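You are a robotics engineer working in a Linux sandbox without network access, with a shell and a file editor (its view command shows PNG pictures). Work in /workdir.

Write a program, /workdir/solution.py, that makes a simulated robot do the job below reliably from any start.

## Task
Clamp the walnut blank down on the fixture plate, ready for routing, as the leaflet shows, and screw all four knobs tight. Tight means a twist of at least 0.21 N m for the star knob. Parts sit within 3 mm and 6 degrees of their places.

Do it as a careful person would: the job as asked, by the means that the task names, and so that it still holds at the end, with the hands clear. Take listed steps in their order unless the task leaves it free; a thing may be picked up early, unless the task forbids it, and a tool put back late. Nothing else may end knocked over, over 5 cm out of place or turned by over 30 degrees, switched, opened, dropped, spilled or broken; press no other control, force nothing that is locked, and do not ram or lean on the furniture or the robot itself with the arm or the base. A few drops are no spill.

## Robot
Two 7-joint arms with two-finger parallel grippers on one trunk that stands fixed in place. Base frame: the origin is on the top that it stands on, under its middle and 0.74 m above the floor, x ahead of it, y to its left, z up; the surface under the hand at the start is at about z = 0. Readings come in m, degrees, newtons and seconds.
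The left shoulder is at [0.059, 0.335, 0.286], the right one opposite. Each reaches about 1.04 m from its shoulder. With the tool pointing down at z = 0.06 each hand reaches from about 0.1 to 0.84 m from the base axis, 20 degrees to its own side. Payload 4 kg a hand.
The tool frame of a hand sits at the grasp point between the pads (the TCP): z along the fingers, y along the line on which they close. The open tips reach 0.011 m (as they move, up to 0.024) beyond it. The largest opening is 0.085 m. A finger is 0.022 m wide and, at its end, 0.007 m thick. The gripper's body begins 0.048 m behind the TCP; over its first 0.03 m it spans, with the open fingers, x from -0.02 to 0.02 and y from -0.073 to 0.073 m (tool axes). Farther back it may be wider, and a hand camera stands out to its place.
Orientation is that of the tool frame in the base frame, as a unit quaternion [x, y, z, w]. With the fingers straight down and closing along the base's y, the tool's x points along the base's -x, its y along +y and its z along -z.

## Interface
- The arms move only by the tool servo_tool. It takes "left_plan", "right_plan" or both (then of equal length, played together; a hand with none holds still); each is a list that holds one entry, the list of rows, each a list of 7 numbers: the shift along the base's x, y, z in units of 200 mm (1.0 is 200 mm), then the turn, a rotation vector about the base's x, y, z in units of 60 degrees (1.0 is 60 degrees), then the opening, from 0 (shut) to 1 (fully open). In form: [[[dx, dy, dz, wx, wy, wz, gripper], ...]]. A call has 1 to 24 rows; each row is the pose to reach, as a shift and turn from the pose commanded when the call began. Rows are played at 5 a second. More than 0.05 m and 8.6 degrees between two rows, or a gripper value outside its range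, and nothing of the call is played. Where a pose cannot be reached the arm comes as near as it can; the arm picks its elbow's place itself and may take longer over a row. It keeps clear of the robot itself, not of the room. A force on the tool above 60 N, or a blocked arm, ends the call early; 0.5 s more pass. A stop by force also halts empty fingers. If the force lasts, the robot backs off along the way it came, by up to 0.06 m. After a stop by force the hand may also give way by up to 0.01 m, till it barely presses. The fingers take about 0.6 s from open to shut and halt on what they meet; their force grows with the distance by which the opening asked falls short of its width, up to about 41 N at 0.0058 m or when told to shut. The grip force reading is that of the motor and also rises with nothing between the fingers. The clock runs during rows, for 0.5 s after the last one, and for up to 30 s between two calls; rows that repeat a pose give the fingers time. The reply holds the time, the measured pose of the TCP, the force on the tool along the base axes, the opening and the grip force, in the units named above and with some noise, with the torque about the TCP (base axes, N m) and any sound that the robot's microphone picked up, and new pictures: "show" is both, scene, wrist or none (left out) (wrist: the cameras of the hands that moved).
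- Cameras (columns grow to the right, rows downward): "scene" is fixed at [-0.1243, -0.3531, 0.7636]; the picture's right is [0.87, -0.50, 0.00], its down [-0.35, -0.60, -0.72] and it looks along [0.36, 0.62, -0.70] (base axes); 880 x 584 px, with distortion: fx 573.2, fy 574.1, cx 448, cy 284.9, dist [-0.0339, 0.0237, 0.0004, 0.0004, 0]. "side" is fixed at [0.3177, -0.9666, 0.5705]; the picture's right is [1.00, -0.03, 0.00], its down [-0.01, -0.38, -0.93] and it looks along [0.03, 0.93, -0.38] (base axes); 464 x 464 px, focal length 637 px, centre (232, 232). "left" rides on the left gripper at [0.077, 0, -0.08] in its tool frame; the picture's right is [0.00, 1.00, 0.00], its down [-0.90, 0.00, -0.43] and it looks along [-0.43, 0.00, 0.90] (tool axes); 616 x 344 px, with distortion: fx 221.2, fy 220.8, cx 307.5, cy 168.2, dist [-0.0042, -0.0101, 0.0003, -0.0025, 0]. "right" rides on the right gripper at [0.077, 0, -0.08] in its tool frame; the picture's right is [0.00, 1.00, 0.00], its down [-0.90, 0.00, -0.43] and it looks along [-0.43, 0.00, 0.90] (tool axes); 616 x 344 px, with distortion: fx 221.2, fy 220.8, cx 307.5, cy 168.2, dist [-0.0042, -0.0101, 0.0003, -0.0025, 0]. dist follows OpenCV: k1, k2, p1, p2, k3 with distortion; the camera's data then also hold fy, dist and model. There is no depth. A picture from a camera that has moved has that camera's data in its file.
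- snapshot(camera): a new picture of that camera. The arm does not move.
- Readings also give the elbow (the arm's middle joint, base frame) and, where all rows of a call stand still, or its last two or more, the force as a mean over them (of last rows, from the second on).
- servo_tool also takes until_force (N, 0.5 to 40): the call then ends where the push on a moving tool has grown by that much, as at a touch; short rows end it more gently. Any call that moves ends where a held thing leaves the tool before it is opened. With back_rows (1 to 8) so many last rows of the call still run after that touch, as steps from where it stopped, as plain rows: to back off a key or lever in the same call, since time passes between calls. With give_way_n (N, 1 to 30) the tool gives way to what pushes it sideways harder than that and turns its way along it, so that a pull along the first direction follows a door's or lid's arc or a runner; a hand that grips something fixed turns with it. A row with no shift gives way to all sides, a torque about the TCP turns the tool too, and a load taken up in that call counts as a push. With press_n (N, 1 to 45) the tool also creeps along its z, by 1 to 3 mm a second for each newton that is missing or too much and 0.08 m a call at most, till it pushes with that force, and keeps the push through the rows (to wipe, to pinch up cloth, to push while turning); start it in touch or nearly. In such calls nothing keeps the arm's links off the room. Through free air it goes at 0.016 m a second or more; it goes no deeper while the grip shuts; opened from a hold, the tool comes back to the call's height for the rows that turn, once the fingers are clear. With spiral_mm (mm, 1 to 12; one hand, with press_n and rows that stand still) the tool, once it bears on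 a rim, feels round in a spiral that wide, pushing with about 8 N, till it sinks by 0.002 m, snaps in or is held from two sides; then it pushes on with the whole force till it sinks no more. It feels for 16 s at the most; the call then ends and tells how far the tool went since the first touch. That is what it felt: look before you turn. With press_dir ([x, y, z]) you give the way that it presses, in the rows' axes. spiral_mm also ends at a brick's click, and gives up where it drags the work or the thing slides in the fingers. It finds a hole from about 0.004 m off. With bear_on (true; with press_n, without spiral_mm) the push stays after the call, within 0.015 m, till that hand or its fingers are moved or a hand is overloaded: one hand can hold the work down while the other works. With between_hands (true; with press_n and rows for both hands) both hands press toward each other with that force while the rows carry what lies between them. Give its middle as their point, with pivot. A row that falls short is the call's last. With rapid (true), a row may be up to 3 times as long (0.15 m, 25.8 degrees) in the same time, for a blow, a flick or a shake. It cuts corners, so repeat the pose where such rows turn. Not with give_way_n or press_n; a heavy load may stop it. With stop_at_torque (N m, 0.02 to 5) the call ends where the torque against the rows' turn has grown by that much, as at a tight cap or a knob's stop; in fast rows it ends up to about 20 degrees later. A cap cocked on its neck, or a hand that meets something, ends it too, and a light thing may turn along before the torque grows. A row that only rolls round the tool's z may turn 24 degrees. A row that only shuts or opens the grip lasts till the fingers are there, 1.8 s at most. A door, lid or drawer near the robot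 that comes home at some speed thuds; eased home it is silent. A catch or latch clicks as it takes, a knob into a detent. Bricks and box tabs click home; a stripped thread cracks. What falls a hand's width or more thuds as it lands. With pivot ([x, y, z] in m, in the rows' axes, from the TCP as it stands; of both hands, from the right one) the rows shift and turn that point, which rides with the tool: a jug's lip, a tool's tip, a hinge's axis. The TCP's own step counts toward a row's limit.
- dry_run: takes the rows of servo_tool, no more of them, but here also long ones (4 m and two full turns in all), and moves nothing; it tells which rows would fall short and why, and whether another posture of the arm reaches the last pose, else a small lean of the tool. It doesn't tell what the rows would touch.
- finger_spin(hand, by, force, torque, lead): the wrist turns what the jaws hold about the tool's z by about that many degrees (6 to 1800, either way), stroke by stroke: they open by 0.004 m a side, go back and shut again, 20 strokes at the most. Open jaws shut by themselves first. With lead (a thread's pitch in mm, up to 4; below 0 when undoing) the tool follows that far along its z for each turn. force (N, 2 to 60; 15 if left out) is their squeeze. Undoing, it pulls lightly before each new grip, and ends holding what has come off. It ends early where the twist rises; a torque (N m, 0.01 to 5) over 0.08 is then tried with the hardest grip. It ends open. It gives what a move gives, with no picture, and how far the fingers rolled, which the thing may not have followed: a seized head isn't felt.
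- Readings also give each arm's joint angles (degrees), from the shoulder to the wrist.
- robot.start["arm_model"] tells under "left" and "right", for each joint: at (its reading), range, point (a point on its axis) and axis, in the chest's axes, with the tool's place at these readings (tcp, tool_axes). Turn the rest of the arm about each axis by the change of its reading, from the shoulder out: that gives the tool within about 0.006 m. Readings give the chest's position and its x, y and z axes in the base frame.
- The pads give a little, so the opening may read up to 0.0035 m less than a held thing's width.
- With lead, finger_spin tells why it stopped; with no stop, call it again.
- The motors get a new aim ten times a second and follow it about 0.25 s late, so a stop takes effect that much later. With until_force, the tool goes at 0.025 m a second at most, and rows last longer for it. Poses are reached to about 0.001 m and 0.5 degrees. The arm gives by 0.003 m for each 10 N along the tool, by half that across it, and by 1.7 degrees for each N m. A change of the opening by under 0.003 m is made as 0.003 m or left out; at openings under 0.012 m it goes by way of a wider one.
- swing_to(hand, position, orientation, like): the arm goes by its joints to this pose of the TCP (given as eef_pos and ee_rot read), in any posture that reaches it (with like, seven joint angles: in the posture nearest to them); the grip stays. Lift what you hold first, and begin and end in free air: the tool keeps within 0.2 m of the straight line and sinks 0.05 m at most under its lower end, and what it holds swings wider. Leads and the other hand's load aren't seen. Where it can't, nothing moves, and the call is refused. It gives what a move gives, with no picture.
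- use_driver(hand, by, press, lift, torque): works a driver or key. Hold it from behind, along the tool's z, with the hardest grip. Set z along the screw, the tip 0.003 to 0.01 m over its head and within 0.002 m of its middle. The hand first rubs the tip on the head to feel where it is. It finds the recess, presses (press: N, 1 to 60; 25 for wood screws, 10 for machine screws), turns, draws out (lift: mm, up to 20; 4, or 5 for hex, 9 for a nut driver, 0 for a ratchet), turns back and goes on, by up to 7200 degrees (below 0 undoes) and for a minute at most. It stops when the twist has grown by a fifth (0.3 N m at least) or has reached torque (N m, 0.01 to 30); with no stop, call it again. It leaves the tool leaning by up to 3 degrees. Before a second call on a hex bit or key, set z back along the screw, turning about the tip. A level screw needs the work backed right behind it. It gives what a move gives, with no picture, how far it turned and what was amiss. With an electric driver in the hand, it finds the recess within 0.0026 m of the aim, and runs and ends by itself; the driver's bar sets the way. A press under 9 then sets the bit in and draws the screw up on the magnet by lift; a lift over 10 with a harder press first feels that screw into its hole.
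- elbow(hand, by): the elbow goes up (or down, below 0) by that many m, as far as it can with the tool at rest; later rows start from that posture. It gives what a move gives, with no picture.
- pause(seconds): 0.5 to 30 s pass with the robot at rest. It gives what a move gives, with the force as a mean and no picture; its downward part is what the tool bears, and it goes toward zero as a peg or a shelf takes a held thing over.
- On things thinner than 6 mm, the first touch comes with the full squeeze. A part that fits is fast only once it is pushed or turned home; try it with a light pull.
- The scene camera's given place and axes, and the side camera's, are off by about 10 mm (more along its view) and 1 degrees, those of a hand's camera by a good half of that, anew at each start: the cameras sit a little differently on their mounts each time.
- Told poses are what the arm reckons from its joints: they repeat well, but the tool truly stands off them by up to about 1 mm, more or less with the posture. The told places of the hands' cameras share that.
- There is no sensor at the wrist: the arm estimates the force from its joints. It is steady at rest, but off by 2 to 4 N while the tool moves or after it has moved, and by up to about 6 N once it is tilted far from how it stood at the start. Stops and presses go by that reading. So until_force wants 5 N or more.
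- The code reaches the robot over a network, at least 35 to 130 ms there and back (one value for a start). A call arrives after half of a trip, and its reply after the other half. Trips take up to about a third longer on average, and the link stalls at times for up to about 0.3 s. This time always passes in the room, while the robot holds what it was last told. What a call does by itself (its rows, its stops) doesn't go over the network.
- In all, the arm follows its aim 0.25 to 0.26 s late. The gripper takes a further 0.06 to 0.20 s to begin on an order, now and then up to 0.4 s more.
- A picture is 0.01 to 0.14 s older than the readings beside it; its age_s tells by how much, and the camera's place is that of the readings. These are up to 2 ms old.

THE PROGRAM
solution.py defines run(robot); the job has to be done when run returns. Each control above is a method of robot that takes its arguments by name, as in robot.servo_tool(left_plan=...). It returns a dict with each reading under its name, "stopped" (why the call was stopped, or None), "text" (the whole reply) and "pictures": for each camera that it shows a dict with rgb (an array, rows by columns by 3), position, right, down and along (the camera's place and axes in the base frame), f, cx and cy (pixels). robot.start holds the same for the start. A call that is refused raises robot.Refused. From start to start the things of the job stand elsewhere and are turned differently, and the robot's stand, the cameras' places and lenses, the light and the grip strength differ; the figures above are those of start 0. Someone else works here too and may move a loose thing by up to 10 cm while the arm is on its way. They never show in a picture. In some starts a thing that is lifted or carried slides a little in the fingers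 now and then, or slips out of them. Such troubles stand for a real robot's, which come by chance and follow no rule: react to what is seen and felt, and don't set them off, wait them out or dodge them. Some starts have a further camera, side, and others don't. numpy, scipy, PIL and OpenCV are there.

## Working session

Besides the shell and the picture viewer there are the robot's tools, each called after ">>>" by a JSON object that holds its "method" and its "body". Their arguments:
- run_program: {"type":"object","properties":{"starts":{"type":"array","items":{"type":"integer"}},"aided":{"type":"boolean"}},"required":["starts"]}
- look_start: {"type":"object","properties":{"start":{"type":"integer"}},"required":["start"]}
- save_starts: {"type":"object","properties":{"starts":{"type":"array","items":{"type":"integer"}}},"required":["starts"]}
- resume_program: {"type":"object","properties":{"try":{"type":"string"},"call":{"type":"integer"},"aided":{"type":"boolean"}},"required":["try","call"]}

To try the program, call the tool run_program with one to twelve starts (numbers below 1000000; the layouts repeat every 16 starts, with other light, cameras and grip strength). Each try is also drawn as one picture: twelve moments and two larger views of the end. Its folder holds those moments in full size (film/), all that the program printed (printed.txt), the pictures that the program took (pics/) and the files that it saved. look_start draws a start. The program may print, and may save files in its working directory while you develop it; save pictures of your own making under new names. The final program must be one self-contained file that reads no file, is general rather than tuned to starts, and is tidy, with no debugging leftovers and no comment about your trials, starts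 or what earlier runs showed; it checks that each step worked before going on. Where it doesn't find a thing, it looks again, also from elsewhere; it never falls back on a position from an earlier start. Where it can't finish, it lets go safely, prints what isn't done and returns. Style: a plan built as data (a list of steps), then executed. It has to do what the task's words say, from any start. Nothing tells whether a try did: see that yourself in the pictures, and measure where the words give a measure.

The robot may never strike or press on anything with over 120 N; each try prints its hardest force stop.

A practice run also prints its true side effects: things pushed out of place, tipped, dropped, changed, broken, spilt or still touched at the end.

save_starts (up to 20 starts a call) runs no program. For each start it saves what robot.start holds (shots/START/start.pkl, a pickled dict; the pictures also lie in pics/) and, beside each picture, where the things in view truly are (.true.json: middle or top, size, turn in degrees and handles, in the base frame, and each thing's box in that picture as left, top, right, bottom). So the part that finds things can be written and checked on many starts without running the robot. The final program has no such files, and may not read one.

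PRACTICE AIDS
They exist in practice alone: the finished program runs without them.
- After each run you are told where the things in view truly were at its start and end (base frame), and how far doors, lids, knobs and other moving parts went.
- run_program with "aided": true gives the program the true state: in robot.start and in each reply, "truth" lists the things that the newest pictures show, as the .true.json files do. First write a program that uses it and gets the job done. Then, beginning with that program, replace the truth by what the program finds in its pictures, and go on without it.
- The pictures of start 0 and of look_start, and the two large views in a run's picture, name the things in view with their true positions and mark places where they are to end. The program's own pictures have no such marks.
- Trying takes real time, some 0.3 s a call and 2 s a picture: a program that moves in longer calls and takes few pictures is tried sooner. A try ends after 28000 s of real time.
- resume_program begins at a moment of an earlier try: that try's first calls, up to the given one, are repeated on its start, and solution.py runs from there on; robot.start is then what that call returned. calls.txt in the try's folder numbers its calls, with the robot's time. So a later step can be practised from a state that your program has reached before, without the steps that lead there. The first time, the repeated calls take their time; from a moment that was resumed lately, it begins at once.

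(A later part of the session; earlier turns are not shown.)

```bash
cd /workdir; cat src/a_base.py src/b_shapes.py src/c_vision.py
```

```text
"""Clamp the walnut blank on the fixture plate: pins, blank, heel blocks, straps, knobs.

Poses are 4x4 matrices in the base frame, lengths are metres, and angles are
radians unless a name or a comment says degrees.
"""
import contextlib
import functools
import itertools
from dataclasses import dataclass

import cv2
import numpy as np
from scipy.optimize import least_squares
from scipy.spatial import ConvexHull
from scipy.spatial.distance import cdist
from scipy.spatial.transform import Rotation

MM = 0.001
DEG = np.pi / 180
HANDS = ("left", "right")
X, Y, UP = np.eye(3)


class Trouble(Exception):
    """A step did not go as planned."""


class OutOfReach(Trouble):
    """An arm has fallen short of a pose."""


class Lost(Trouble):
    """A part is nowhere to be seen."""


# ---------------------------------------------------------------- poses

def pose(position=(0, 0, 0), rotation=None):
    out = np.eye(4)
    out[:3, 3] = position
    if rotation is not None:
        out[:3, :3] = rotation
    return out


def turn(vector):
    return Rotation.from_rotvec(vector).as_matrix()


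def turn_vector(rotation):
    return Rotation.from_matrix(rotation).as_rotvec()


def flat_pose(x, y, z=0.0, yaw=0.0):
    return pose((x, y, z), turn(UP * yaw))


def inverse(frame):
    return pose(-frame[:3, :3].T @ frame[:3, 3], frame[:3, :3].T)


def carry(frame, points):
    return np.asarray(points) @ frame[:3, :3].T + frame[:3, 3]


def shifted(frame, by):
    return pose(frame[:3, 3] + by, frame[:3, :3])


def raised(frame, height):
    return shifted(frame, UP * height)


def nudged(frame, step):
    """The frame after a small shift and turn (six numbers) along its own axes."""
    return frame @ pose(step[:3], turn(step[3:]))


def difference(frame, other):
    """The six numbers that nudge frame onto other."""
    between = inverse(frame) @ other
    return np.r_[between[:3, 3], turn_vector(between[:3, :3])]


def flat_distance(a, b):
    return float(np.linalg.norm(a[:2, 3] - b[:2, 3]))


def unit(vectors):
    return vectors / np.maximum(np.linalg.norm(vectors, axis=-1, keepdims=True), 1e-12)


def wrap(angle):
    return (angle + np.pi) % (2 * np.pi) - np.pi


def pointing_down(yaw, tilt=0.0):
    """Tool axes with the fingers down, turned about the upright and leaning about the closing line."""
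    return turn(UP * yaw) @ turn([0, tilt, 0]) @ np.diag([-1.0, 1.0, -1.0])


# ---------------------------------------------------------------- kinematics

class Chain:
    """The joints of one arm."""

    def __init__(self, model, chest):
        self.home = np.radians(model["at"])
        self.limits = np.radians(model["range"])
        self.points = np.array(model["point"]) + chest
        self.axes = unit(np.array(model["axis"]))
        axes = Rotation.from_matrix(np.array(model["tool_axes"]).T).as_matrix()
        self.tool = pose(np.array(model["tcp"]) + chest, axes)
        self.shoulder = np.r_[self.points[0, :2], self.points[1, 2]]
        self.upper = np.linalg.norm(self.points[3] - self.points[1])
        self.fore = np.linalg.norm(self.points[5] - self.points[3])
        self.hand = np.linalg.norm(self.tool[:3, 3] - self.points[5])

    def forward(self, joints):
        """Tool poses, and each joint's point and axis, for rows of joint angles."""
        joints = np.atleast_2d(joints)
        frame = np.tile(np.eye(4), (len(joints), 1, 1))
        points, axes = [], []
        for k, (point, axis) in enumerate(zip(self.points, self.axes)):
            points.append(frame[:, :3, :3] @ point + frame[:, :3, 3])
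            axes.append(frame[:, :3, :3] @ axis)
            step = np.tile(np.eye(4), (len(joints), 1, 1))
            step[:, :3, :3] = turn(np.outer(joints[:, k] - self.home[k], axis))
            step[:, :3, 3] = point - step[:, :3, :3] @ point
            frame = frame @ step
        return frame @ self.tool, np.stack(points, 1), np.stack(axes, 1)

    def links(self, joints):
        """The foot, shoulder, elbow, wrist and a point over the palm, for rows of joint angles."""
        tools, points, _ = self.forward(joints)
        foot = points[:, 0] * [1, 1, 0]
        return np.stack([foot, points[:, 1], points[:, 3], points[:, 5], tools[:, :3, 3] - 0.1 * tools[:, :3, 2]], 1)

    def approach(self, joints, tools, free=(1, 1, 1, 1, 1, 1, 1)):
        """The joint angles after the least step of the free joints toward the tool poses, and the misses before it."""
        now, points, axes = self.forward(joints)
        miss = np.c_[tools[:, :3, 3] - now[:, :3, 3], turn_vector(tools[:, :3, :3] @ now[:, :3, :3].transpose(0, 2, 1))]
        slopes = np.concatenate([np.cross(axes, now[:, None, :3, 3] - points), axes], 2) * np.array(free)[:, None]
        step = np.linalg.solve(slopes @ slopes.transpose(0, 2, 1) + 1e-5 * np.eye(7), slopes @ miss[..., None])[..., 0]
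        return joints + np.clip(step, -0.5, 0.5), np.linalg.norm(miss, axis=1)

    def room(self, joints):
        """How far rows of joint angles stay from their limits, and from a straight elbow or wrist."""
        room = np.minimum(joints - self.limits[:, 0], self.limits[:, 1] - joints).min(1)
        return np.minimum(room, np.minimum(joints[:, 3], joints[:, 5]) - 15 * DEG)

    def follow(self, joints, tools):
        """The joint angles with which the arm passes the tool poses. It moves them least, so its elbow drifts."""
        rows = [np.atleast_2d(joints)]
        for tool in tools:
            rows.append(self.approach(self.approach(rows[-1], tool[None])[0], tool[None])[0])
        return np.vstack(rows[1:])

    def solve(self, tools):
        """Joint angles for the tool poses with the elbow upright, and the room that they leave."""
        tools = np.asarray(tools).reshape(-1, 4, 4)
        wrist = tools[:, :3, 3] - self.hand * tools[:, :3, 2] - self.shoulder
        reach = np.clip(np.linalg.norm(wrist, axis=1), 0.15, self.upper + self.fore - 0.002)
        bend = np.arccos((reach ** 2 - self.upper ** 2 - self.fore ** 2) / (2 * self.upper * self.fore))
        lean = np.arctan2(np.hypot(wrist[:, 0], wrist[:, 1]), wrist[:, 2])
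        joints = np.zeros((len(tools), 7))
        joints[:, 0] = np.arctan2(wrist[:, 1], wrist[:, 0]) * self.axes[0, 2]
        joints[:, 1] = lean - np.arctan2(self.fore * np.sin(bend), self.upper + self.fore * np.cos(bend))
        joints[:, 3] = bend
        joints[:, 5] = np.maximum(np.pi - joints[:, 1] - bend, 0.5)
        now, _, axes = self.forward(joints)
        sine = np.sum(np.cross(now[:, :3, 0], tools[:, :3, 0]) * axes[:, 6], 1)
        joints[:, 6] = np.arctan2(sine, np.sum(now[:, :3, 0] * tools[:, :3, 0], 1))
        for _ in range(10):
            joints, miss = self.approach(joints, tools, (1, 1, 0, 1, 1, 1, 1))
        joints = wrap(joints)
        return joints, np.where(miss < 1e-3, self.room(joints), -1.0)


# ---------------------------------------------------------------- shapes

class Solid:
    """A convex body: the points p with planes @ (p, 1) <= 0."""

    def __init__(self, corners, planes=None):
        self.corners = np.asarray(corners, float).reshape(-1, 3)
        if planes is None:
            planes = np.unique(ConvexHull(self.corners).equations.round(6), axis=0)
        self.planes = planes
        self.middle = (self.corners.min(0) + self.corners.max(0)) / 2
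        self.radius = np.linalg.norm(self.corners - self.middle, axis=1).max()

    def at(self, frame):
        return Solid(carry(frame, self.corners), self.planes @ inverse(frame))

    def distance(self, points):
        """A lower bound of the distance, below zero inside."""
        return (points @ self.planes[:, :3].T + self.planes[:, 3]).max(-1)

    def crossing(self, starts, steps, grow=0.0):
        """Where the lines start + t * step enter and leave, as values of t."""
        outside = starts @ self.planes[:, :3].T + self.planes[:, 3] - grow
        rate = steps @ self.planes[:, :3].T
        rate = np.where(np.abs(rate) < 1e-9, 1e-9, rate)
        t = -outside / rate
        return np.where(rate < 0, t, -np.inf).max(-1), np.where(rate > 0, t, np.inf).min(-1)

    def hides(self, eye, points, grow=0.0):
        rays, hidden = points - eye, np.zeros(len(points), bool)
        along = np.clip(rays @ (self.middle - eye) / np.sum(rays * rays, 1), 0, 1)
        near = np.sum((eye + along[:, None] * rays - self.middle) ** 2, 1) < (self.radius + 2 * MM) ** 2
        if near.any():
            enter, leave = self.crossing(eye, rays[near], grow)
            hidden[near] = (enter < leave) & (enter < 1) & (leave > 0)
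        return hidden


class Shape:
    """Points along a thing's edges, with the faces that meet there, and its convex bodies."""

    def __init__(self, slack=0.4 * MM):
        self.rows, self.solids, self.slack = [], [], slack

    def edge(self, a, b, face, other, spacing, dark_inside=False):
        count = max(1, round(np.linalg.norm(b - a) / spacing))
        weight = np.linalg.norm(b - a) / count
        for t in (np.arange(count) + 0.5) / count:
            self.rows.append(np.r_[a + t * (b - a), unit(b - a), face, other, dark_inside, weight])

    def loft(self, rings, spacing=2.5 * MM, solid=True):
        """A body through the rings, each of them anticlockwise seen from the next."""
        rings = np.asarray(rings, float)
        ahead = np.roll(rings, -1, 1)
        axis = unit(np.cross(rings[0], ahead[0]).sum(0))
        faces = unit(np.cross(ahead[1:] - rings[:-1], rings[1:] - ahead[:-1]))
        bands = np.concatenate([np.broadcast_to(-axis, rings[:1].shape), faces,
                                np.broadcast_to(axis, rings[:1].shape)])
        for i, k in itertools.product(range(len(rings)), range(rings.shape[1])):
            self.edge(rings[i, k], ahead[i, k], bands[i, k], bands[i + 1, k], spacing)
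            if i:
                self.edge(rings[i - 1, k], rings[i, k], faces[i - 1, k - 1], faces[i - 1, k], spacing)
        if solid:
            self.solids.append(Solid(rings))
        return self

    def opening(self, ring, spacing=2.5 * MM):
        """The rim of a dark hollow, anticlockwise seen from outside."""
        ahead = np.roll(ring, -1, 0)
        face = unit(np.cross(ring, ahead).sum(0))
        for a, b in zip(ring, ahead):
            self.edge(a, b, face, face, spacing, True)
        return self

    def finish(self):
        rows = np.array(self.rows)
        self.points, self.tangents = rows[:, 0:3], rows[:, 3:6]
        self.faces, self.others = rows[:, 6:9], rows[:, 9:12]
        self.hollow, self.lengths = rows[:, 12] > 0, rows[:, 13]
        self.crease = np.sum(self.faces * self.others, 1) < 0.6
        self.corners = np.vstack([solid.corners for solid in self.solids])
        self.middle = (self.corners.min(0) + self.corners.max(0)) / 2
        self.radius = np.linalg.norm(self.corners - self.middle, axis=1).max()
        return self

    def at(self, frame):
        return [solid.at(frame) for solid in self.solids]

    def outline(self, eye):
        """The edge points seen from eye (in the shape's frame), and which of them lie on its contour."""
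        sight = eye - self.points
        front, other = np.sum(self.faces * sight, 1) > 0, np.sum(self.others * sight, 1) > 0
        contour = front != other
        chosen = np.flatnonzero(contour | (front & other & (self.crease | self.hollow)))
        for solid in self.solids:
            chosen = chosen[~solid.hides(eye, self.points[chosen], -self.slack)]
        return chosen, contour[chosen]


def circle(radius, z, x=0.0, y=0.0, count=24, lobe=0.0):
    """A ring given in millimetres; lobe is the height of its six waves."""
    angles = np.arange(count) * 2 * np.pi / count
    radii = radius + lobe * np.cos(6 * angles)
    return np.c_[x + radii * np.cos(angles), y + radii * np.sin(angles), np.full(count, z)] * MM


def oblong(half_x, half_y, z, x=0.0, y=0.0):
    return np.array([[x + i * half_x, y + j * half_y, z] for i, j in ((1, 1), (-1, 1), (-1, -1), (1, -1))]) * MM


def slab(half_x, half_y, low, high, x=0.0, y=0.0):
    return [oblong(half_x, half_y, z, x, y) for z in (low, high)]


def extruded(profile, half_width):
    """Two rings from an anticlockwise (x, z) profile in millimetres, drawn along y."""
    return [np.array([[x, y, z] for x, z in profile]) * MM for y in (half_width, -half_width)]


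# Sizes in millimetres, in the plate's frame: x runs along the straps, y along the blank.
PLATE_TOP, PIN_DEPTH, POCKET_DEPTH, STUD_TOP, BLANK_HEIGHT, STRAP_HEIGHT = 24, 14, 7, 61.5, 19, 12
PIN_Y, STUD_X, STUD_Y, POCKET_X = 84, 48, 45, 80
HOLDER_PINS, HOLDER_FLOOR = 26, 4
CORNERS = ((1, 1), (-1, -1), (1, -1), (-1, 1))


def plate_shape():
    shape = Shape().loft(slab(104.7, 124.8, 0, PLATE_TOP), 7 * MM)
    for i, j in CORNERS:
        shape.opening(oblong(10.6, 20.6, PLATE_TOP, i * POCKET_X, j * STUD_Y), 3.5 * MM)
        for radius, top in ((4.3, STUD_TOP), (8.5, PLATE_TOP + 0.5)):
            shape.solids.append(Solid([circle(radius, z, i * STUD_X, j * STUD_Y, 10) for z in (PLATE_TOP, top)]))
    for j in (1, -1):
        shape.opening(circle(6.2, PLATE_TOP, 0, j * PIN_Y, 16))
    return shape.finish()


def blank_shape():
    shape = Shape().loft(slab(100, 28, 0, BLANK_HEIGHT), 4 * MM)
    for x in (PIN_Y, -PIN_Y):
        shape.opening(circle(6.5, BLANK_HEIGHT, x, 0, 16)).opening(circle(6.5, 0, x, 0, 16)[::-1])
    return shape.finish()


def block_shape():
    half = [(18.5, 0), (20, 1.5), (20, 33), (14.5, 33), (12.8, 31), (12.8, 26)]
    shape = Shape().loft(extruded(half + [(-x, z) for x, z in half[::-1]], 10), 2 * MM, solid=False)
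    shape.solids = [Solid(slab(20, 10, 0, 26)), Solid(slab(3.3, 10, 20, 33, 16.7)), Solid(slab(3.3, 10, 20, 33, -16.7))]
    shape.slack = 1.2 * MM
    return shape.finish()


def strap_shape():
    """The origin is under the hole, and the nose points along x."""
    shape = Shape().loft(extruded([(-44, 0), (31, 0), (31, 4), (17, STRAP_HEIGHT), (-44, STRAP_HEIGHT)], 12))
    return shape.opening(circle(4.7, STRAP_HEIGHT, count=14)).opening(circle(4.7, 0, count=14)[::-1]).finish()


def knob_shape():
    head = [circle(radius, z, count=48, lobe=lobe)
            for radius, z, lobe in ((13, 11.5, 0), (15.4, 13, 1.3), (15.4, 24, 1.3), (13, 27, 1.2))]
    shape = Shape(1.3 * MM).loft(head, solid=False).loft([circle(9, 0), circle(9, 11.5)])
    shape.solids.append(Solid([ring[np.isin(np.arange(48) % 8, (0, 1, 7))] for ring in head]))
    return shape.finish()


def pin_shape():
    return Shape().loft([circle(r, z) for r, z in ((5, 0), (6, 1.5), (6, 48.5), (5, 50))], 2 * MM).finish()


def pin_top_shape():
    """A standing pin mirrors its surroundings, and only its flat end shows well."""
    return Shape().loft([circle(5.5, z) for z in (49.6, 49.8)], 1.5 * MM).finish()


def holder_shape():
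    """The block that holds the pins, with its screw and their ends."""
    shape = Shape().loft(slab(40, 14, 0, 17))
    for radius, z, x in ((3.6, 17, 0), (5.5, HOLDER_FLOOR + 49.6, HOLDER_PINS), (5.5, HOLDER_FLOOR + 49.6, -HOLDER_PINS)):
< truncated lines 359-373 >
...------ the robot's own shape

OPEN = 0.085
CAMERA = np.array([0.077, 0.0, -0.08])      # where a hand's camera is meant to sit, in the tool's frame


def tip_reach(gap):
    """How far the fingertips stand beyond the tool's origin: they advance as they close."""
    return np.sqrt(0.0571 ** 2 - (gap / 2 - 0.005) ** 2) - 0.0325


def finger_solids(gap):
    """The fingers and their links in the tool's frame."""
    half, tip = gap / 2 / MM, tip_reach(gap) / MM
    crank = 63 + 0.14 * half
    outlines = [(11, [(half, tip), (half + 7, tip), (half + 13, tip - 22), (half + 13, tip - 38), (half, tip - 38)]),
                (13.5, [(half + 2, tip - 38), (half + 14, tip - 34), (half + 31, tip - 47), (half + 31, tip - 57),
                        (half + 2, tip - 52)]),
                (19.5, [(half + 2, tip - 44), (half + 12, tip - 42), (20, -82), (6, -76)]),
                (13.5, [(half + 19, tip - 53), (half + 31, tip - 48), (crank + 4, -76), (crank, -95), (30, -95)])]
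    return [Solid(np.array([[x, side * y, z] for x in (width, -width) for y, z in outline]) * MM)
            for side in (1, -1) for width, outline in outlines]


def rod(a, b, radius):
    """An eight-sided body round the line from a to b."""
    along = unit(b - a)
    across = unit(np.cross(along, [0.6, 0.64, 0.48]))
    ring = turn(np.outer(np.arange(8) * np.pi / 4, along)) @ across * radius * 1.08
    return Solid(np.vstack([a + ring, b + ring]))


PALM = Solid(np.vstack([oblong(20, 30, -64), oblong(31, 38, -84), circle(40, -110, count=12), circle(42, -150, count=12)]))
HOUSINGS = [Solid(slab(17, 22, -118, -72, 90)), Solid(slab(25, 12, -140, -105, 60)), Solid(slab(19, 22, -148, -98, -57)),
            Solid(slab(24, 46, -195, -145, 64)), Solid([circle(46, z, count=12) for z in (-150, -350)])]
MAST = (np.array([0.0, 0.0, 0.1]), np.array([-0.18, 0.0, 0.8]), 0.02)
TRUNK = [Solid([circle(48, 0, count=16), circle(48, 50, count=16)]), Solid(slab(35, 30, 50, 90)),
         Solid(slab(88, 26, 82, 104, -18)), rod(*MAST)]
ARM_RADIUS, ELBOW_RADIUS = 0.05, 0.075


# ---------------------------------------------------------------- pictures

class View:
    """One picture of a hand camera. mounts maps each hand to its camera's correction."""

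    def __init__(self, picture, hand, tool, gap, mounts, arms=()):
        self.hand, self.tool, self.gap, self.mounts = hand, tool, gap, mounts
        self.rgb = np.ascontiguousarray(picture["rgb"][..., :3])
        self.image = cv2.GaussianBlur(self.rgb.astype(np.float32), (0, 0), 0.7)
        axes = np.array([picture["right"], picture["down"], picture["along"]]).T
        self.told = pose(carry(tool, CAMERA), Rotation.from_matrix(axes).as_matrix())
        self.focal = np.array([picture["f"], picture.get("fy", picture["f"])])
        self.centre = np.array([picture["cx"], picture["cy"]])
        self.lens = np.array(picture.get("dist", np.zeros(5)), float)
        self.size = np.array(self.rgb.shape[1::-1])
        self.fingers = [solid.at(tool) for solid in finger_solids(gap) + [PALM]]
        self.robot = self.fingers + TRUNK + list(arms)

    @property
    def camera(self):
        return nudged(self.told, self.mounts[self.hand])

    def project(self, points):
        """Pixel positions of the points, and whether each lies within the picture."""
        local = carry(inverse(self.camera), points)
        depth = np.maximum(local[..., 2], 1e-3)
        x, y = np.clip(local[..., 0] / depth, -1.8, 1.8), np.clip(local[..., 1] / depth, -1.1, 1.1)
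        k1, k2, p1, p2, k3 = self.lens
        r2 = x * x + y * y
        radial = 1 + r2 * (k1 + r2 * (k2 + r2 * k3))
        pixels = np.stack([x * radial + 2 * p1 * x * y + p2 * (r2 + 2 * x * x),
                           y * radial + p1 * (r2 + 2 * y * y) + 2 * p2 * x * y], -1) * self.focal + self.centre
        return pixels, (local[..., 2] > 0.02) & np.all((pixels > 3) & (pixels < self.size - 4), -1)

    def on_level(self, pixels, height):
        """The points at that height which the pixels show."""
        matrix = np.array([[self.focal[0], 0, self.centre[0]], [0, self.focal[1], self.centre[1]], [0, 0, 1]])
        flat = cv2.undistortPoints(np.asarray(pixels, float).reshape(-1, 1, 2), matrix, self.lens)[:, 0]
        camera = self.camera
        rays = np.c_[flat, np.ones(len(flat))] @ camera[:3, :3].T
        return camera[:3, 3] + rays * ((height - camera[2, 3]) / np.minimum(rays[:, 2], -0.05))[:, None]

    def sees(self, points, blockers=()):
        """Which points lie in the picture and are hidden neither by the robot nor by the blockers."""
        seen, eye = self.project(points)[1], self.camera[:3, 3]
        for solid in self.robot:
            seen &= ~solid.hides(eye, points, 0.8 * MM)
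        for solid in blockers:
            seen &= ~solid.hides(eye, points, 0.0)
        return seen

    def covered(self, solids, grow=0):
        """A mask of the pixels that the solids cover."""
        mask, camera = np.zeros(self.rgb.shape[:2], np.uint8), inverse(self.camera)
        for solid in solids:
            corners = solid.corners[carry(camera, solid.corners)[:, 2] > 0.005]
            if len(corners) >= 3:
                pairs = corners[np.linspace(0, len(corners) - 1, min(len(corners), 16)).astype(int)]
                points = np.vstack([corners, ((pairs[:, None] + pairs) / 2).reshape(-1, 3)])
                cv2.fillConvexPoly(mask, cv2.convexHull(self.project(points)[0].round().astype(np.int32)), 1)
        return cv2.dilate(mask, np.ones((2 * grow + 1,) * 2, np.uint8)) > 0


def sample(image, pixels, how=cv2.INTER_LINEAR):
    """The image's values at a 2-D grid of pixel positions."""
    pixels = pixels.astype(np.float32)
    return cv2.remap(image, pixels[..., 0], pixels[..., 1], how, borderMode=cv2.BORDER_REPLICATE)


def edge_normals(view, points, tangents):
    """Pixel positions of edge points, and unit normals to the left of the edge seen from outside."""
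    pixels = view.project(points)[0]
    along = (view.project(points + 1e-4 * tangents)[0] - pixels) / 1e-4
    return pixels, unit(np.c_[along[:, 1], -along[:, 0]]), np.linalg.norm(along, axis=1)


def find_edges(view, pixels, normals, hollow, reach):
    """The offset along each normal of the best edge within reach pixels, and that edge's contrast."""
    steps = np.arange(-reach - 1.5, reach + 1.51, 0.5)
    line = pixels[:, None] + steps[:, None] * normals[:, None]
    sideways = np.c_[-normals[:, 1], normals[:, 0]][:, None]
    profile = sum(sample(view.image, line + k * sideways, cv2.INTER_CUBIC) for k in (-0.8, 0, 0.8)) / 3
    slope = profile[:, 2:] - profile[:, :-2]
    strength = np.where(hollow[:, None], -slope.sum(2) / np.sqrt(3), np.linalg.norm(slope, axis=2))
    before, here, after = strength[:, :-2], strength[:, 1:-1], strength[:, 2:]
    peaks = np.where((here >= before) & (here >= after), np.maximum(here, 0), 0)
    best = np.argmax(np.sqrt(peaks) * np.exp(-0.5 * (steps[2:-2] / reach) ** 2), 1)[:, None]
    before, here, after, peak = (np.take_along_axis(a, best, 1)[:, 0] for a in (before, here, after, peaks))
    return steps[2:-2][best[:, 0]] + 0.25 * (before - after) / np.minimum(before - 2 * here + after, -1e-6), peak


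@dataclass
class Fit:
    pose: np.ndarray
    support: float      # share of the visible edges that the picture bears out
    visible: float      # share of the edges that are in sight
    information: np.ndarray


def fit(shape, start, views, spread, axes=None, blockers=(), reaches=(5, 3, 2, 1.5, 1.5)):
    """Move the shape until its edges lie on those of the pictures.

    spread holds the expected shifts and turns along the axes of the frame axes.
    """
    axes = pose(carry(start, shape.middle)) if axes is None else axes
    local, prior = inverse(axes) @ start, np.diag(1 / np.square(spread))
    step, normal, support, visible = np.zeros(6), prior, 0.0, 0.0
    for reach in reaches:
        now = nudged(axes, step) @ local
        slopes, misses, weights, lengths, whole = [], [], [], [], 1e-9
        for view in views:
            camera = view.camera
            chosen, _ = shape.outline(carry(inverse(now), camera[:3, 3]))
            whole += shape.lengths[chosen].sum()
            chosen = chosen[view.sees(carry(now, shape.points[chosen]), blockers)]
            if not len(chosen):
                continue
            points = carry(now, shape.points[chosen])
            pixels, normals, scale = edge_normals(view, points, shape.tangents[chosen] @ now[:3, :3].T)
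            offsets, contrast = find_edges(view, pixels, normals, shape.hollow[chosen], reach)
            seen = carry(inverse(camera), points)
            pull = normals * view.focal / seen[:, 2:]
            pull = np.c_[pull, -np.sum(pull * seen[:, :2], 1) / seen[:, 2]] @ camera[:3, :3].T @ axes[:3, :3]
            slopes.append(np.c_[pull, np.cross(carry(inverse(axes), points) - step[:3], pull)])
            misses.append(offsets)
            lengths.append(np.c_[shape.lengths[chosen], shape.lengths[chosen] * scale])
            weights.append(np.clip((contrast - 2.5) / 8, 0, 1))
        if not slopes:
            return Fit(now, 0.0, 0.0, prior)
        slopes, misses, weights, lengths = map(np.concatenate, (slopes, misses, weights, lengths))
        share = np.minimum(lengths[:, 1] / 4, 1)
        change = np.zeros(6)
        for _ in range(4):
            trust = weights * share / (1 + ((misses - slopes @ change) / (0.3 * reach)) ** 2) ** 2 / 0.4 ** 2
            normal = slopes.T @ (trust[:, None] * slopes) + prior
            change = np.linalg.solve(normal, slopes.T @ (trust * misses) - prior @ step)
        step = step + change
        agree = np.clip(2 * weights, 0, 1) * np.exp(-0.5 * ((misses - slopes @ change) / 0.7) ** 2)
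        support, visible = float(agree @ lengths[:, 1] / lengths[:, 1].sum()), lengths[:, 0].sum() / whole
    return Fit(nudged(axes, step) @ local, support, visible, normal)


def spread(x, y, z, about_x, about_y, about_z):
    """Expected shifts in millimetres and turns in degrees, as fit takes them."""
    return np.r_[np.array([x, y, z]) * MM, np.array([about_x, about_y, about_z]) * DEG]


LYING = spread(10, 10, 0.7, 0.2, 0.2, 20)


def gradient(view):
    """The picture's gradient, at each pixel from the colour that changes most."""
    gx, gy = (cv2.Sobel(view.image, cv2.CV_32F, *d, scale=1 / 8) for d in ((1, 0), (0, 1)))
    best = np.argmax(gx * gx + gy * gy, 2)[..., None]
    both = np.concatenate([np.take_along_axis(g, best, 2) for g in (gx, gy)], 2)
    return both / np.sqrt(np.sum(both * both, 2, keepdims=True) + 4.0 ** 2)


def match(shape, frame, view, shifts, colour=None, blockers=()):
    """How well the picture bears out the shape at frame, moved by each of the shifts, from 0 to 1.

    colour is a map of how well each pixel suits the thing.
    """
    chosen, contour = shape.outline(carry(inverse(frame), view.camera[:3, 3]))
    seen = view.sees(carry(frame, shape.points[chosen]), blockers)
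    if seen.sum() < max(6, 0.3 * len(seen)):
        return np.zeros(len(shifts))
    chosen, contour = chosen[seen][::1 + seen.sum() // 120], contour[seen][::1 + seen.sum() // 120]
    points, middle = carry(frame, shape.points[chosen]), carry(frame, shape.middle)
    _, normals, scale = edge_normals(view, points, shape.tangents[chosen] @ frame[:3, :3].T)
    weights = scale * shape.lengths[chosen] * np.where(contour | shape.hollow[chosen], 1, 0.5)
    across = np.sum(sample(gradient(view), view.project(points + shifts[:, None])[0]) * normals, 2)
    score = np.where(shape.hollow[chosen], -across * np.abs(across), across ** 2) @ weights / weights.sum()
    if colour is None:
        return score
    inner = middle + 0.75 * (points - middle)
    return 0.65 * score + 0.35 * sample(colour, view.project(inner + shifts[:, None])[0]).mean(1)


def search(shape, start, view, within, yaws, colour=None):
    """The best score and pose of the shape near start, shifted level by up to within and turned by one of yaws."""
    middle = carry(start, shape.middle)
    pitch = 1.2 * np.linalg.norm(view.camera[:3, 3] - middle) / view.focal[0]
    span = np.arange(-(within // pitch), within // pitch + 1) * pitch
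    shifts = np.array([[x, y, 0] for x in span for y in span])
    best = (0.0, start)
    for yaw in yaws:
        now = pose(middle, turn(UP * yaw)) @ shifted(start, -middle)
        scores = match(shape, now, view, shifts, colour)
        if scores.max() > best[0]:
            best = (float(scores.max()), shifted(now, shifts[np.argmax(scores)]))
    return best


def best_shift(shape, frame, view, along, low, high, blockers=()):
    """How far from frame the picture shows the shape along a direction, between low and high. In doubt it is zero."""
    shifts, across = np.arange(low, high, 0.5 * MM), np.linalg.svd([along])[2][1:]
    aside = np.array(list(itertools.product((-1, 0, 1), repeat=2))) @ across * 0.6 * MM
    scores = match(shape, frame, view, (shifts[:, None, None] * along + aside).reshape(-1, 3), None, blockers)
    scores = scores.reshape(len(shifts), -1).max(1) + 0.01
    return shifts[np.argmax(scores * (1 + 0.25 * np.exp(-(shifts / (2 * MM)) ** 2)))]


def sight_plate(view, start, within, yaws):
    """The plate as one view shows it, allowing for a camera that is nearer or farther than told."""
    shape, sight = SHAPES["plate"], start[:3, 3] - view.camera[:3, 3]
    matches = [search(shape, shifted(start, sight * k), view, within, yaws) for k in np.arange(-4, 5) * 0.022]
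    fits = [fit(shape, rough, [view], spread(8, 8, 6, 1, 1, 2), rough, (), (4, 3, 2, 1.5, 1.5))
            for _, rough in sorted(matches, key=lambda match: -match[0])[:3]]
    return max(fits, key=lambda seen: seen.support)


def level(frame):
    return flat_pose(*frame[:2, 3], yaw=np.arctan2(frame[1, 0], frame[0, 0]))


def calibrate(sightings, plate):
    """A hand camera's correction, the plate's pose and the doubt left, from (told camera, plate fit) pairs."""
    terms = []
    for told, seen in sightings:
        lever = np.eye(6)
        lever[:3, 3:] = np.cross(np.eye(3), -carry(inverse(seen.pose), told[:3, 3]))
        noise = lever @ np.diag(spread(0.15, 0.15, 0.15, 0.04, 0.04, 0.04) ** 2) @ lever.T
        weight = np.linalg.inv(np.linalg.cholesky(np.linalg.inv(seen.information) + noise))
        terms.append((told, inverse(told) @ seen.pose, weight))
    prior = np.r_[spread(7, 7, 12, 0.8, 0.8, 0.8), spread(30, 30, 0.3, 0.08, 0.08, 10)]

    def misses(x):
        rows = [weight @ difference(nudged(level(plate), x[6:]), nudged(told, x[:6]) @ seen) for told, seen, weight in terms]
        return np.concatenate(rows + [x / prior])

    result = least_squares(misses, np.zeros(12), x_scale=MM, loss="soft_l1", f_scale=2.0)
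    doubt = np.sqrt(np.diag(np.linalg.inv(result.jac.T @ result.jac)))[:3].max()
    return result.x[:6], nudged(level(plate), result.x[6:]), doubt
```

```bash
cd /workdir; tail -22 src/b_shapes.py; cat src/d_find.py
```

```text
                        (half + 2, tip - 52)]),
                (19.5, [(half + 2, tip - 44), (half + 12, tip - 42), (20, -82), (6, -76)]),
                (13.5, [(half + 19, tip - 53), (half + 31, tip - 48), (crank + 4, -76), (crank, -95), (30, -95)])]
    return [Solid(np.array([[x, side * y, z] for x in (width, -width) for y, z in outline]) * MM)
            for side in (1, -1) for width, outline in outlines]


def rod(a, b, radius):
    """An eight-sided body round the line from a to b."""
    along = unit(b - a)
    across = unit(np.cross(along, [0.6, 0.64, 0.48]))
    ring = turn(np.outer(np.arange(8) * np.pi / 4, along)) @ across * radius * 1.08
    return Solid(np.vstack([a + ring, b + ring]))


PALM = Solid(np.vstack([oblong(20, 30, -64), oblong(31, 38, -84), circle(40, -110, count=12), circle(42, -150, count=12)]))
HOUSINGS = [Solid(slab(17, 22, -118, -72, 90)), Solid(slab(25, 12, -140, -105, 60)), Solid(slab(19, 22, -148, -98, -57)),
            Solid(slab(24, 46, -195, -145, 64)), Solid([circle(46, z, count=12) for z in (-150, -350)])]
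MAST = (np.array([0.0, 0.0, 0.1]), np.array([-0.18, 0.0, 0.8]), 0.02)
TRUNK = [Solid([circle(48, 0, count=16), circle(48, 50, count=16)]), Solid(slab(35, 30, 50, 90)),
         Solid(slab(88, 26, 82, 104, -18)), rod(*MAST)]
ARM_RADIUS, ELBOW_RADIUS = 0.05, 0.075


# ---------------------------------------------------------------- finding things

class Grid:
    """Level cells over the bench: rows run along x and columns along y."""

    def __init__(self, pitch, low=(-0.14, -0.85), high=(0.86, 1.2)):
        self.pitch, self.low = pitch, np.array(low)
        self.shape = tuple(np.ceil((np.array(high) - low) / pitch).astype(int))

    def points(self, height):
        cells = np.moveaxis(np.indices(self.shape), 0, -1)
        return np.concatenate([self.place(cells), np.full(self.shape + (1,), height)], -1)

    def place(self, cells):
        return self.low + (np.asarray(cells) + 0.5) * self.pitch

    def cells(self, points):
        cells = np.clip((points[..., :2] - self.low) / self.pitch, 0, np.array(self.shape) - 1).astype(int)
        return cells[..., 0], cells[..., 1]


def find_plate(views):
    """The plate's pose, found by the dark pattern of its pockets and holes, or None."""
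    grid, found = Grid(3 * MM), []
    pattern = Grid(3 * MM, (-0.105, -0.105), (0.105, 0.105)).points(0)
    for view in views:
        pixels, inside = view.project(grid.points(PLATE_TOP * MM))
        shade = np.log(view.image.sum(2) + 30)
        dents = np.clip(cv2.morphologyEx(sample(shade, pixels), cv2.MORPH_BLACKHAT, np.ones((11, 11))), 0, 0.35) * inside
        dents += 0.03 * (np.indices(grid.shape).sum(0) % 2)  # a faint chequer keeps blank areas from matching
        matches = []
        for yaw in np.arange(-90, 90, 6) * DEG:
            x, y = np.abs(pattern @ turn(UP * yaw) / MM).transpose(2, 0, 1)[:2]
            dark = (np.abs(x - POCKET_X) < 10.6) & (np.abs(y - STUD_Y) < 20.6) | (np.hypot(x, y - PIN_Y) < 6.2)
            match = cv2.matchTemplate(dents.astype(np.float32), dark.astype(np.float32), cv2.TM_CCOEFF_NORMED)
            cell = np.unravel_index(np.argmax(match), match.shape)
            matches.append((match[cell], flat_pose(*grid.place(np.add(cell, (len(dark) - 1) / 2)), yaw=yaw)))
        match, start = max(matches, key=lambda item: item[0])
        if match > 0.35:
            seen = sight_plate(view, start, 0.006, np.arange(-4, 5, 2) * DEG)
            sight = seen.pose[:3, 3] - view.camera[:3, 3]
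            found.append((seen.support * seen.visible, shifted(seen.pose, -sight * seen.pose[2, 3] / sight[2])))
    score, plate = max(found, key=lambda item: item[0], default=(0, None))
    return level(plate) if score > 0.55 else None


def tints(view):
    """Redness, blueness and brightness (logarithms) of each pixel against those of the bench's wood."""
    red, green, blue = np.log(view.image + 8).transpose(2, 0, 1)
    red, blue = red - green, blue - green
    warmth = red - blue
    wood = (warmth >= min(0.6 * np.percentile(warmth, 85), warmth.max())) & ~view.covered(view.fingers, 3)
    wood &= green > np.median(green[wood]) - 0.5
    small = [cv2.resize(a, None, fx=1 / 8, fy=1 / 8, interpolation=cv2.INTER_AREA)
             for a in (wood * green, wood.astype(np.float32))]
    light, weight = (cv2.GaussianBlur(a, (0, 0), 3) for a in small)
    light = cv2.resize((light + 0.02 * np.median(green[wood])) / (weight + 0.02), tuple(view.size))
    return red - np.median(red[wood]), blue - np.median(blue[wood]), green - light


def ramp(values, low, high):
    return np.clip((values - low) / (high - low), 0, 1).astype(np.float32)


def colour_map(view, kind):
    """How well each pixel's colour suits that kind of thing, from 0 to 1."""
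    red, blue, light = tints(view)
    grey = blue - red
    if kind == "strap":
        return ramp(grey, 0.85, 1.25)
    if kind == "knob":
        return ramp(grey, 0.25, 0.42) * ramp(grey, 1.1, 0.9) * ramp(light, 0.1, -0.2) * ramp(red + blue, -0.12, -0.03)
    if kind == "pin":
        return ramp(grey, 0.25, 0.45) * ramp(grey, 1.2, 1.0) * ramp(red + blue, -0.15, -0.05)
    if kind == "holder":
        return ramp(red + blue, -0.04, -0.14) * ramp(red, -0.22, -0.32) * ramp(grey, 1.2, 1.0)
    if kind == "blank":
        return ramp(red + blue, 0.04, 0.13) * ramp(grey, 0.3, 0.15) * ramp(light, 0.05, -0.1)
    width = 0.1 * view.focal[0] / view.camera[2, 3]
    small = cv2.resize(view.rgb[..., 2], None, fx=15 / width, fy=15 / width, interpolation=cv2.INTER_AREA)
    around = cv2.resize(cv2.medianBlur(small, 15), tuple(view.size)).astype(np.float32)
    paler = ramp(np.log((view.image[..., 2] + 8) / (around + 8)), 0.08, 0.28)
    return paler * ramp(grey, 0.02, 0.16) * ramp(grey, 0.75, 0.55)


def mosaic(views, maps, grid, height, blockers=()):
    """The mean of the views' maps over the cells of a level, and how many views see each cell."""
    points, total, count = grid.points(height), 0.0, 0.0
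    for view, values in zip(views, maps):
        pixels, inside = view.project(points)
        hidden = view.covered(view.robot + list(blockers), 1).astype(np.float32)
        seen = inside & (sample(hidden, pixels) < 0.5)
        total, count = total + seen * sample(values, pixels), count + seen
    return (total / np.maximum(count, 1)).astype(np.float32), count


def peaks(values, apart, least, most):
    """Up to most cells of the highest values above least, at least apart cells from each other."""
    values, found = values.copy(), []
    while len(found) < most and values.max() > least:
        found.append(np.unravel_index(np.argmax(values), values.shape))
        cv2.circle(values, (int(found[-1][1]), int(found[-1][0])), round(apart), -1.0, -1)
    return found


@dataclass(eq=False)
class Thing:
    kind: str
    pose: np.ndarray
    score: float = 1.0
    fallen: bool = False    # it may lie any way up
    leaning: bool = False   # its tilt is known only roughly

    @property
    def shape(self):
        return SHAPES[self.kind]

    @property
    def middle(self):
        return carry(self.pose, self.shape.middle)

    def solids(self):
        return self.shape.at(self.pose)

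    def looks(self):
        """The shape by which pictures show it, and that shape's pose."""
        if self.kind != "pin" or abs(self.pose[2, 2]) < 0.9:
            return self.shape, self.pose
        return SHAPES["pin top"], self.pose if self.pose[2, 2] > 0 else self.pose @ SYMMETRIES["pin"][-1]

    def appear_at(self, frame):
        """Move it so that the shape by which pictures show it stands at frame."""
        self.pose = frame @ inverse(self.looks()[1]) @ self.pose

    def overlaps(self, solids):
        """Whether it reaches well into one of the solids."""
        points = carry(self.pose, self.shape.middle + np.vstack([k * (self.shape.points[::4] - self.shape.middle)
                                                                 for k in (0.2, 0.6)]))
        return any(np.mean(solid.distance(points) < 0) > 0.1 for solid in solids)


def inner_colour(thing, views, blockers=()):
    """How well the pixels inside the thing's outline suit its colour."""
    shape, values = thing.shape, []
    for view in views:
        points = carry(thing.pose, shape.middle + 0.7 * (shape.points[::3] - shape.middle))
        points = points[view.sees(points, blockers) & (points[:, 2] >= thing.middle[2])]
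        if len(points):
            values.extend(sample(colour_map(view, thing.kind), view.project(points)[0][None])[0])
    return float(np.mean(values)) if values else 0.0


def best_views(views, middle, radius, blockers=(), most=4):
    """The views that show the place most fully, nearly and squarely, the best first."""
    ring = middle + circle(0.7 * radius / MM, 0, count=12)
    ranks = [view.sees(ring, blockers).mean() ** 3 * unit(view.camera[:3, 3] - middle)[2]
             / np.linalg.norm(view.camera[:3, 3] - middle) for view in views]
    return [views[k] for k in np.argsort(ranks)[::-1][:most] if ranks[k] > 0.2 * max(ranks)]


# For each kind: the radius of its patch of colour, the reach of the search round it, and the turns to try.
LOOKS = {"strap": (0.014, 0.018, np.arange(0, 360, 10)), "knob": (0.012, 0.009, np.arange(0, 60, 12)),
         "blank": (0.05, 0.03, np.arange(0, 180, 6)), "holder": (0.022, 0.021, np.arange(0, 180, 8)),
         "block": (0.012, 0.012, np.arange(0, 180, 12))}


def find_things(kind, views, likely, blockers=(), most=8):
    """Things of that kind which stand upright on the bench, the best first. likely weighs places from 0 to 1."""
    shape, grid, (radius, within, yaws) = SHAPES[kind], Grid(3 * MM), LOOKS[kind]
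    height = 0.85 * shape.corners[:, 2].max()
    colour, _ = mosaic(views, [colour_map(view, kind) for view in views], grid, height, blockers)
    colour *= likely(grid.points(height)) > 0
    heat = cv2.GaussianBlur(colour, (0, 0), 0.6 * radius / grid.pitch)
    heat -= 0.7 * cv2.GaussianBlur(colour, (0, 0), 2.5 * radius / grid.pitch)
    found = []
    for cell in peaks(heat * likely(grid.points(height)), (shape.radius + 0.006) / grid.pitch, 0.1, most):
        start = flat_pose(*(grid.place(cell) - shape.middle[:2]))
        good = best_views(views, carry(start, shape.middle), shape.radius, blockers)
        if good:
            for tried in (yaws, np.array([-4, 0, 4])):
                _, start = search(shape, start, good[0], within, tried * DEG, colour_map(good[0], kind))
            found.append(judge(kind, start, good, blockers))
            found[-1].score *= float(likely(found[-1].middle))
    return sorted(found, key=lambda thing: -thing.score)


def judge(kind, start, views, blockers=(), fallen=False):
    """The thing fitted to the views, scored by its edges and its colour. Half turns that look alike are tried too."""
    shape, middle = SHAPES[kind], carry(start, SHAPES[kind].middle)
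    axes = {"strap": (UP, X, Y) if fallen else (UP,), "block": (X,) * fallen, "knob": (X,) * fallen}.get(kind, ())
    starts = [start] + [start @ pose(shape.middle, turn(axis * np.pi)) @ pose(-shape.middle) for axis in axes]
    fits = [fit(shape, frame, views, LYING, None, blockers, (3, 2, 1.5, 1.5)) for frame in starts]
    seen = max(fits, key=lambda seen: seen.support + 0.03 * fallen * (seen is fits[0]))
    thing = Thing(kind, raised(seen.pose, middle[2] - carry(seen.pose, shape.middle)[2]))
    thing.score = seen.support * min(1.0, 0.3 + inner_colour(thing, views, blockers)) * min(1.0, 0.4 + seen.visible)
    return thing


class Patches:
    """Where a view shows the colour of a kind of part, leaving out the robot and known solids of like colour."""

    def __init__(self, view, kind, known):
        colour = colour_map(view, kind)
        if kind == "knob":
            colour = np.maximum(colour, ramp(tints(view)[1], -0.3, -0.45))     # its brass boss
        masks = [view.covered([solid], 2) for solid in known]
        self.view, self.heeded = view, ~view.covered(view.robot, 3)
        for mask in masks:
            self.heeded &= ~(mask & (colour[mask].sum() > 0.3 * mask.sum()))
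        self.colour = cv2.morphologyEx(colour, cv2.MORPH_OPEN, np.ones((3, 3))) * self.heeded

    def rays(self, radius):
        """Directions from the camera to the patches that are of a size for a part of that radius."""
        _, _, stats, centres = cv2.connectedComponentsWithStats((self.colour > 0.5).astype(np.uint8))
        rays = self.view.on_level(centres, 0.0) - self.view.camera[:3, 3]
        sizes = np.sqrt(stats[:, cv2.CC_STAT_AREA]) * np.linalg.norm(rays, axis=1) / self.view.focal[0]
        return unit(rays[(sizes > 0.22 * radius) & (sizes < 4 * radius)])

    def overlap(self, shape, frames, centre, radius):
        """For each pose, the share that the shape's silhouette and the colour round centre have in common."""
        view, middle = self.view, self.view.project(centre)[0]
        scale = 22 * np.linalg.norm(view.project(centre + radius * view.camera[:3, 0])[0] - middle) ** -1
        window = middle + (np.moveaxis(np.indices((64, 64))[::-1], 0, -1) - 32) / scale
        colour, heeded = (sample(a.astype(np.float32), window) for a in (self.colour, self.heeded))
        outlines = [view.project(solid.corners @ frames[:, :3, :3].transpose(0, 2, 1) + frames[:, None, :3, 3])[0]
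                    for solid in shape.solids]
        outlines = [(outline - middle) * scale + 32 for outline in outlines]
        outlines = [(4 * (a - 0.5 * np.sign(a - a.mean(1, keepdims=True)))).round().astype(np.int32) for a in outlines]
        sums, layers = [], np.dstack([colour, heeded]).reshape(-1, 2)
        for hulls in zip(*outlines):
            mask = np.zeros((64, 64), np.float32)
            for hull in hulls:
                cv2.fillConvexPoly(mask, cv2.convexHull(hull), 1, shift=2)
            sums.append(mask.reshape(-1) @ layers)
        both, inside = np.transpose(sums)
        return both / (inside + colour.sum() - both + 5)


def crossings(patches, radius):
    """Points at which rays to patches in two views meet, those that all the views bear out best first."""
    points = []
    for one, two in itertools.combinations(patches, 2):
        start, end = one.view.camera[:3, 3], two.view.camera[:3, 3]
        for a, b in itertools.product(one.rays(radius), two.rays(radius)):
            s, t = np.linalg.lstsq(np.c_[a, -b], end - start, rcond=None)[0]
            if np.linalg.norm(start + s * a - end - t * b) < 0.35 * radius and a @ b < 0.99:
                points.append((start + s * a + end + t * b) / 2)
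    points = np.array([point for point in points if -0.005 < point[2] < 0.1]).reshape(-1, 3)
    if not len(points):
        return points
    colours = np.array([sample(cv2.GaussianBlur(each.colour, (0, 0), 4), each.view.project(points)[0][None])[0]
                        for each in patches])
    seen = np.array([each.view.sees(points) for each in patches])
    support = np.sum((colours - 0.35) * seen, 0)
    return points[np.argsort(-support)[:np.sum(support > 0.1)]]


def silhouettes(kind, centre, floor, patches):
    """Poses of a part about centre whose silhouettes fill the patches: some flat on the floor, some any way round."""
    shape, chance = SHAPES[kind], np.random.default_rng(0)
    centred = pose(-shape.middle)

    def best(frames, keep):
        scores = np.mean([each.overlap(shape, frames.reshape(-1, 4, 4) @ centred, centre, shape.radius) for each in patches], 0)
        ranks = np.argsort(-scores.reshape(frames.shape[:2]))[:, :keep]
        return frames[np.arange(len(frames))[:, None], ranks].reshape(-1, 4, 4)

    def varied(frames, sizes):
        return np.array([[frame] + [pose(frame[:3, 3] + step[:3], turn(step[3:]) @ frame[:3, :3])
                                    for step in chance.normal(size=(24, 6)) * sizes] for frame in frames])

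    tumbled = Rotation.from_quat(chance.normal(size=(2500, 4))).as_matrix()
    tumbled = best(np.array([[pose(centre, rotation) for rotation in tumbled]]), 32)
    flat = best(np.array([[pose((*centre[:2], floor)) @ yaw @ rest @ inverse(centred) for yaw in quarter]
                          for rest in RESTS[kind] for quarter in np.split(np.array(turns(48)), 4)]), 1)
    for size in (1.0, 0.5, 0.25):
        tumbled = best(varied(tumbled, size * np.r_[[0.1 * shape.radius] * 3, [6 * DEG] * 3]), 1)
        flat = best(varied(flat, size * np.r_[[0.1 * shape.radius] * 2, 0, 0, 0, 3 * DEG]), 1)
    flipped = [frame @ pose(rotation=turn(axis * np.pi)) for frame in best(tumbled[None], 5) for axis in np.eye(3)]
    return flat @ centred, np.concatenate([tumbled, flipped, best(flat[None], 4)]) @ centred


def fallen_at(kind, centre, patches, solids):
    """The part that best explains the patches round centre. A flat rest is favoured, and hanging in the air is not."""
    shape, things = SHAPES[kind], []
    spans = [solid.crossing(centre * [1, 1, 0], UP) for solid in solids]
    floor = max([0.0] + [top for bottom, top in spans if bottom < top < centre[2] + 0.003])
    flat, tumbled = silhouettes(kind, centre, floor, patches)
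    starts = [(frame, spread(4, 4, 0.5, 0.2, 0.2, 5), 1.15) for frame in flat]
    starts += [(frame, spread(4, 4, 4, 5, 5, 5), 1.0) for frame in tumbled]
    starts += [(pose(centre - UP * 0.05), spread(3, 3, 3, 0.1, 0.1, 0.1), 1.15)] * int(kind == "pin" and centre[2] > 0.042)
    for frame, loose, favour in starts:
        thing = Thing(kind, frame, fallen=True, leaning=favour == 1 or kind == "pin")
        look, start = thing.looks()
        reaches = (8, 6) * (kind == "blank") + (4, 3, 2, 1.5)
        seen = fit(look, start, [each.view for each in patches], loose, None, (), reaches)
        thing.appear_at(seen.pose)
        overlap = np.mean([each.overlap(look, seen.pose[None], centre, shape.radius) for each in patches])
        points = carry(thing.pose, shape.points)
        aloft = min([abs(points[:, 2].min())] + [max(solid.distance(points).min(), 0) for solid in solids])
        thing.score = favour * seen.support * overlap ** 0.7 / (1 + (aloft / 0.008) ** 2)
        thing.why = (seen.support, overlap, aloft * 1000, favour)  # DEV
        thing.pose = raised(thing.pose, max(-points[:, 2].min(), 0))
        if min(solid.distance(thing.middle) for solid in solids) > 0:
            things.append(thing)
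    return max(things, key=lambda thing: thing.score, default=None)


def find_fallen(kind, views, likely, known):
    """A part of that kind, lying any way round on anything, as two or more views show it best; or None."""
    solids = [solid for thing in known for solid in thing.solids()]
    alike = [solid for thing in known if thing.kind == kind for solid in thing.solids()]
    patches, found, tried = [Patches(view, kind, solids) for view in views], [], []
    for centre in sorted(crossings(patches, SHAPES[kind].radius), key=lambda centre: -likely(centre).round(1)):
        seeing = [each for each in patches if each.view.sees(centre[None])[0]]
        apart = [np.linalg.norm(centre - other) - 0.008 for other in tried] + [solid.distance(centre) for solid in alike]
        if len(tried) < 5 and len(seeing) > 1 and likely(centre) and min(apart, default=1) > 0.005:
            tried.append(centre)
            found.append(fallen_at(kind, centre, seeing, solids))
            note("     candidate", kind, centre * 1000, found[-1] and (round(found[-1].score, 2), np.array(found[-1].why)))  # DEV
    return max(filter(None, found), key=lambda thing: thing.score * likely(thing.middle), default=None)
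```

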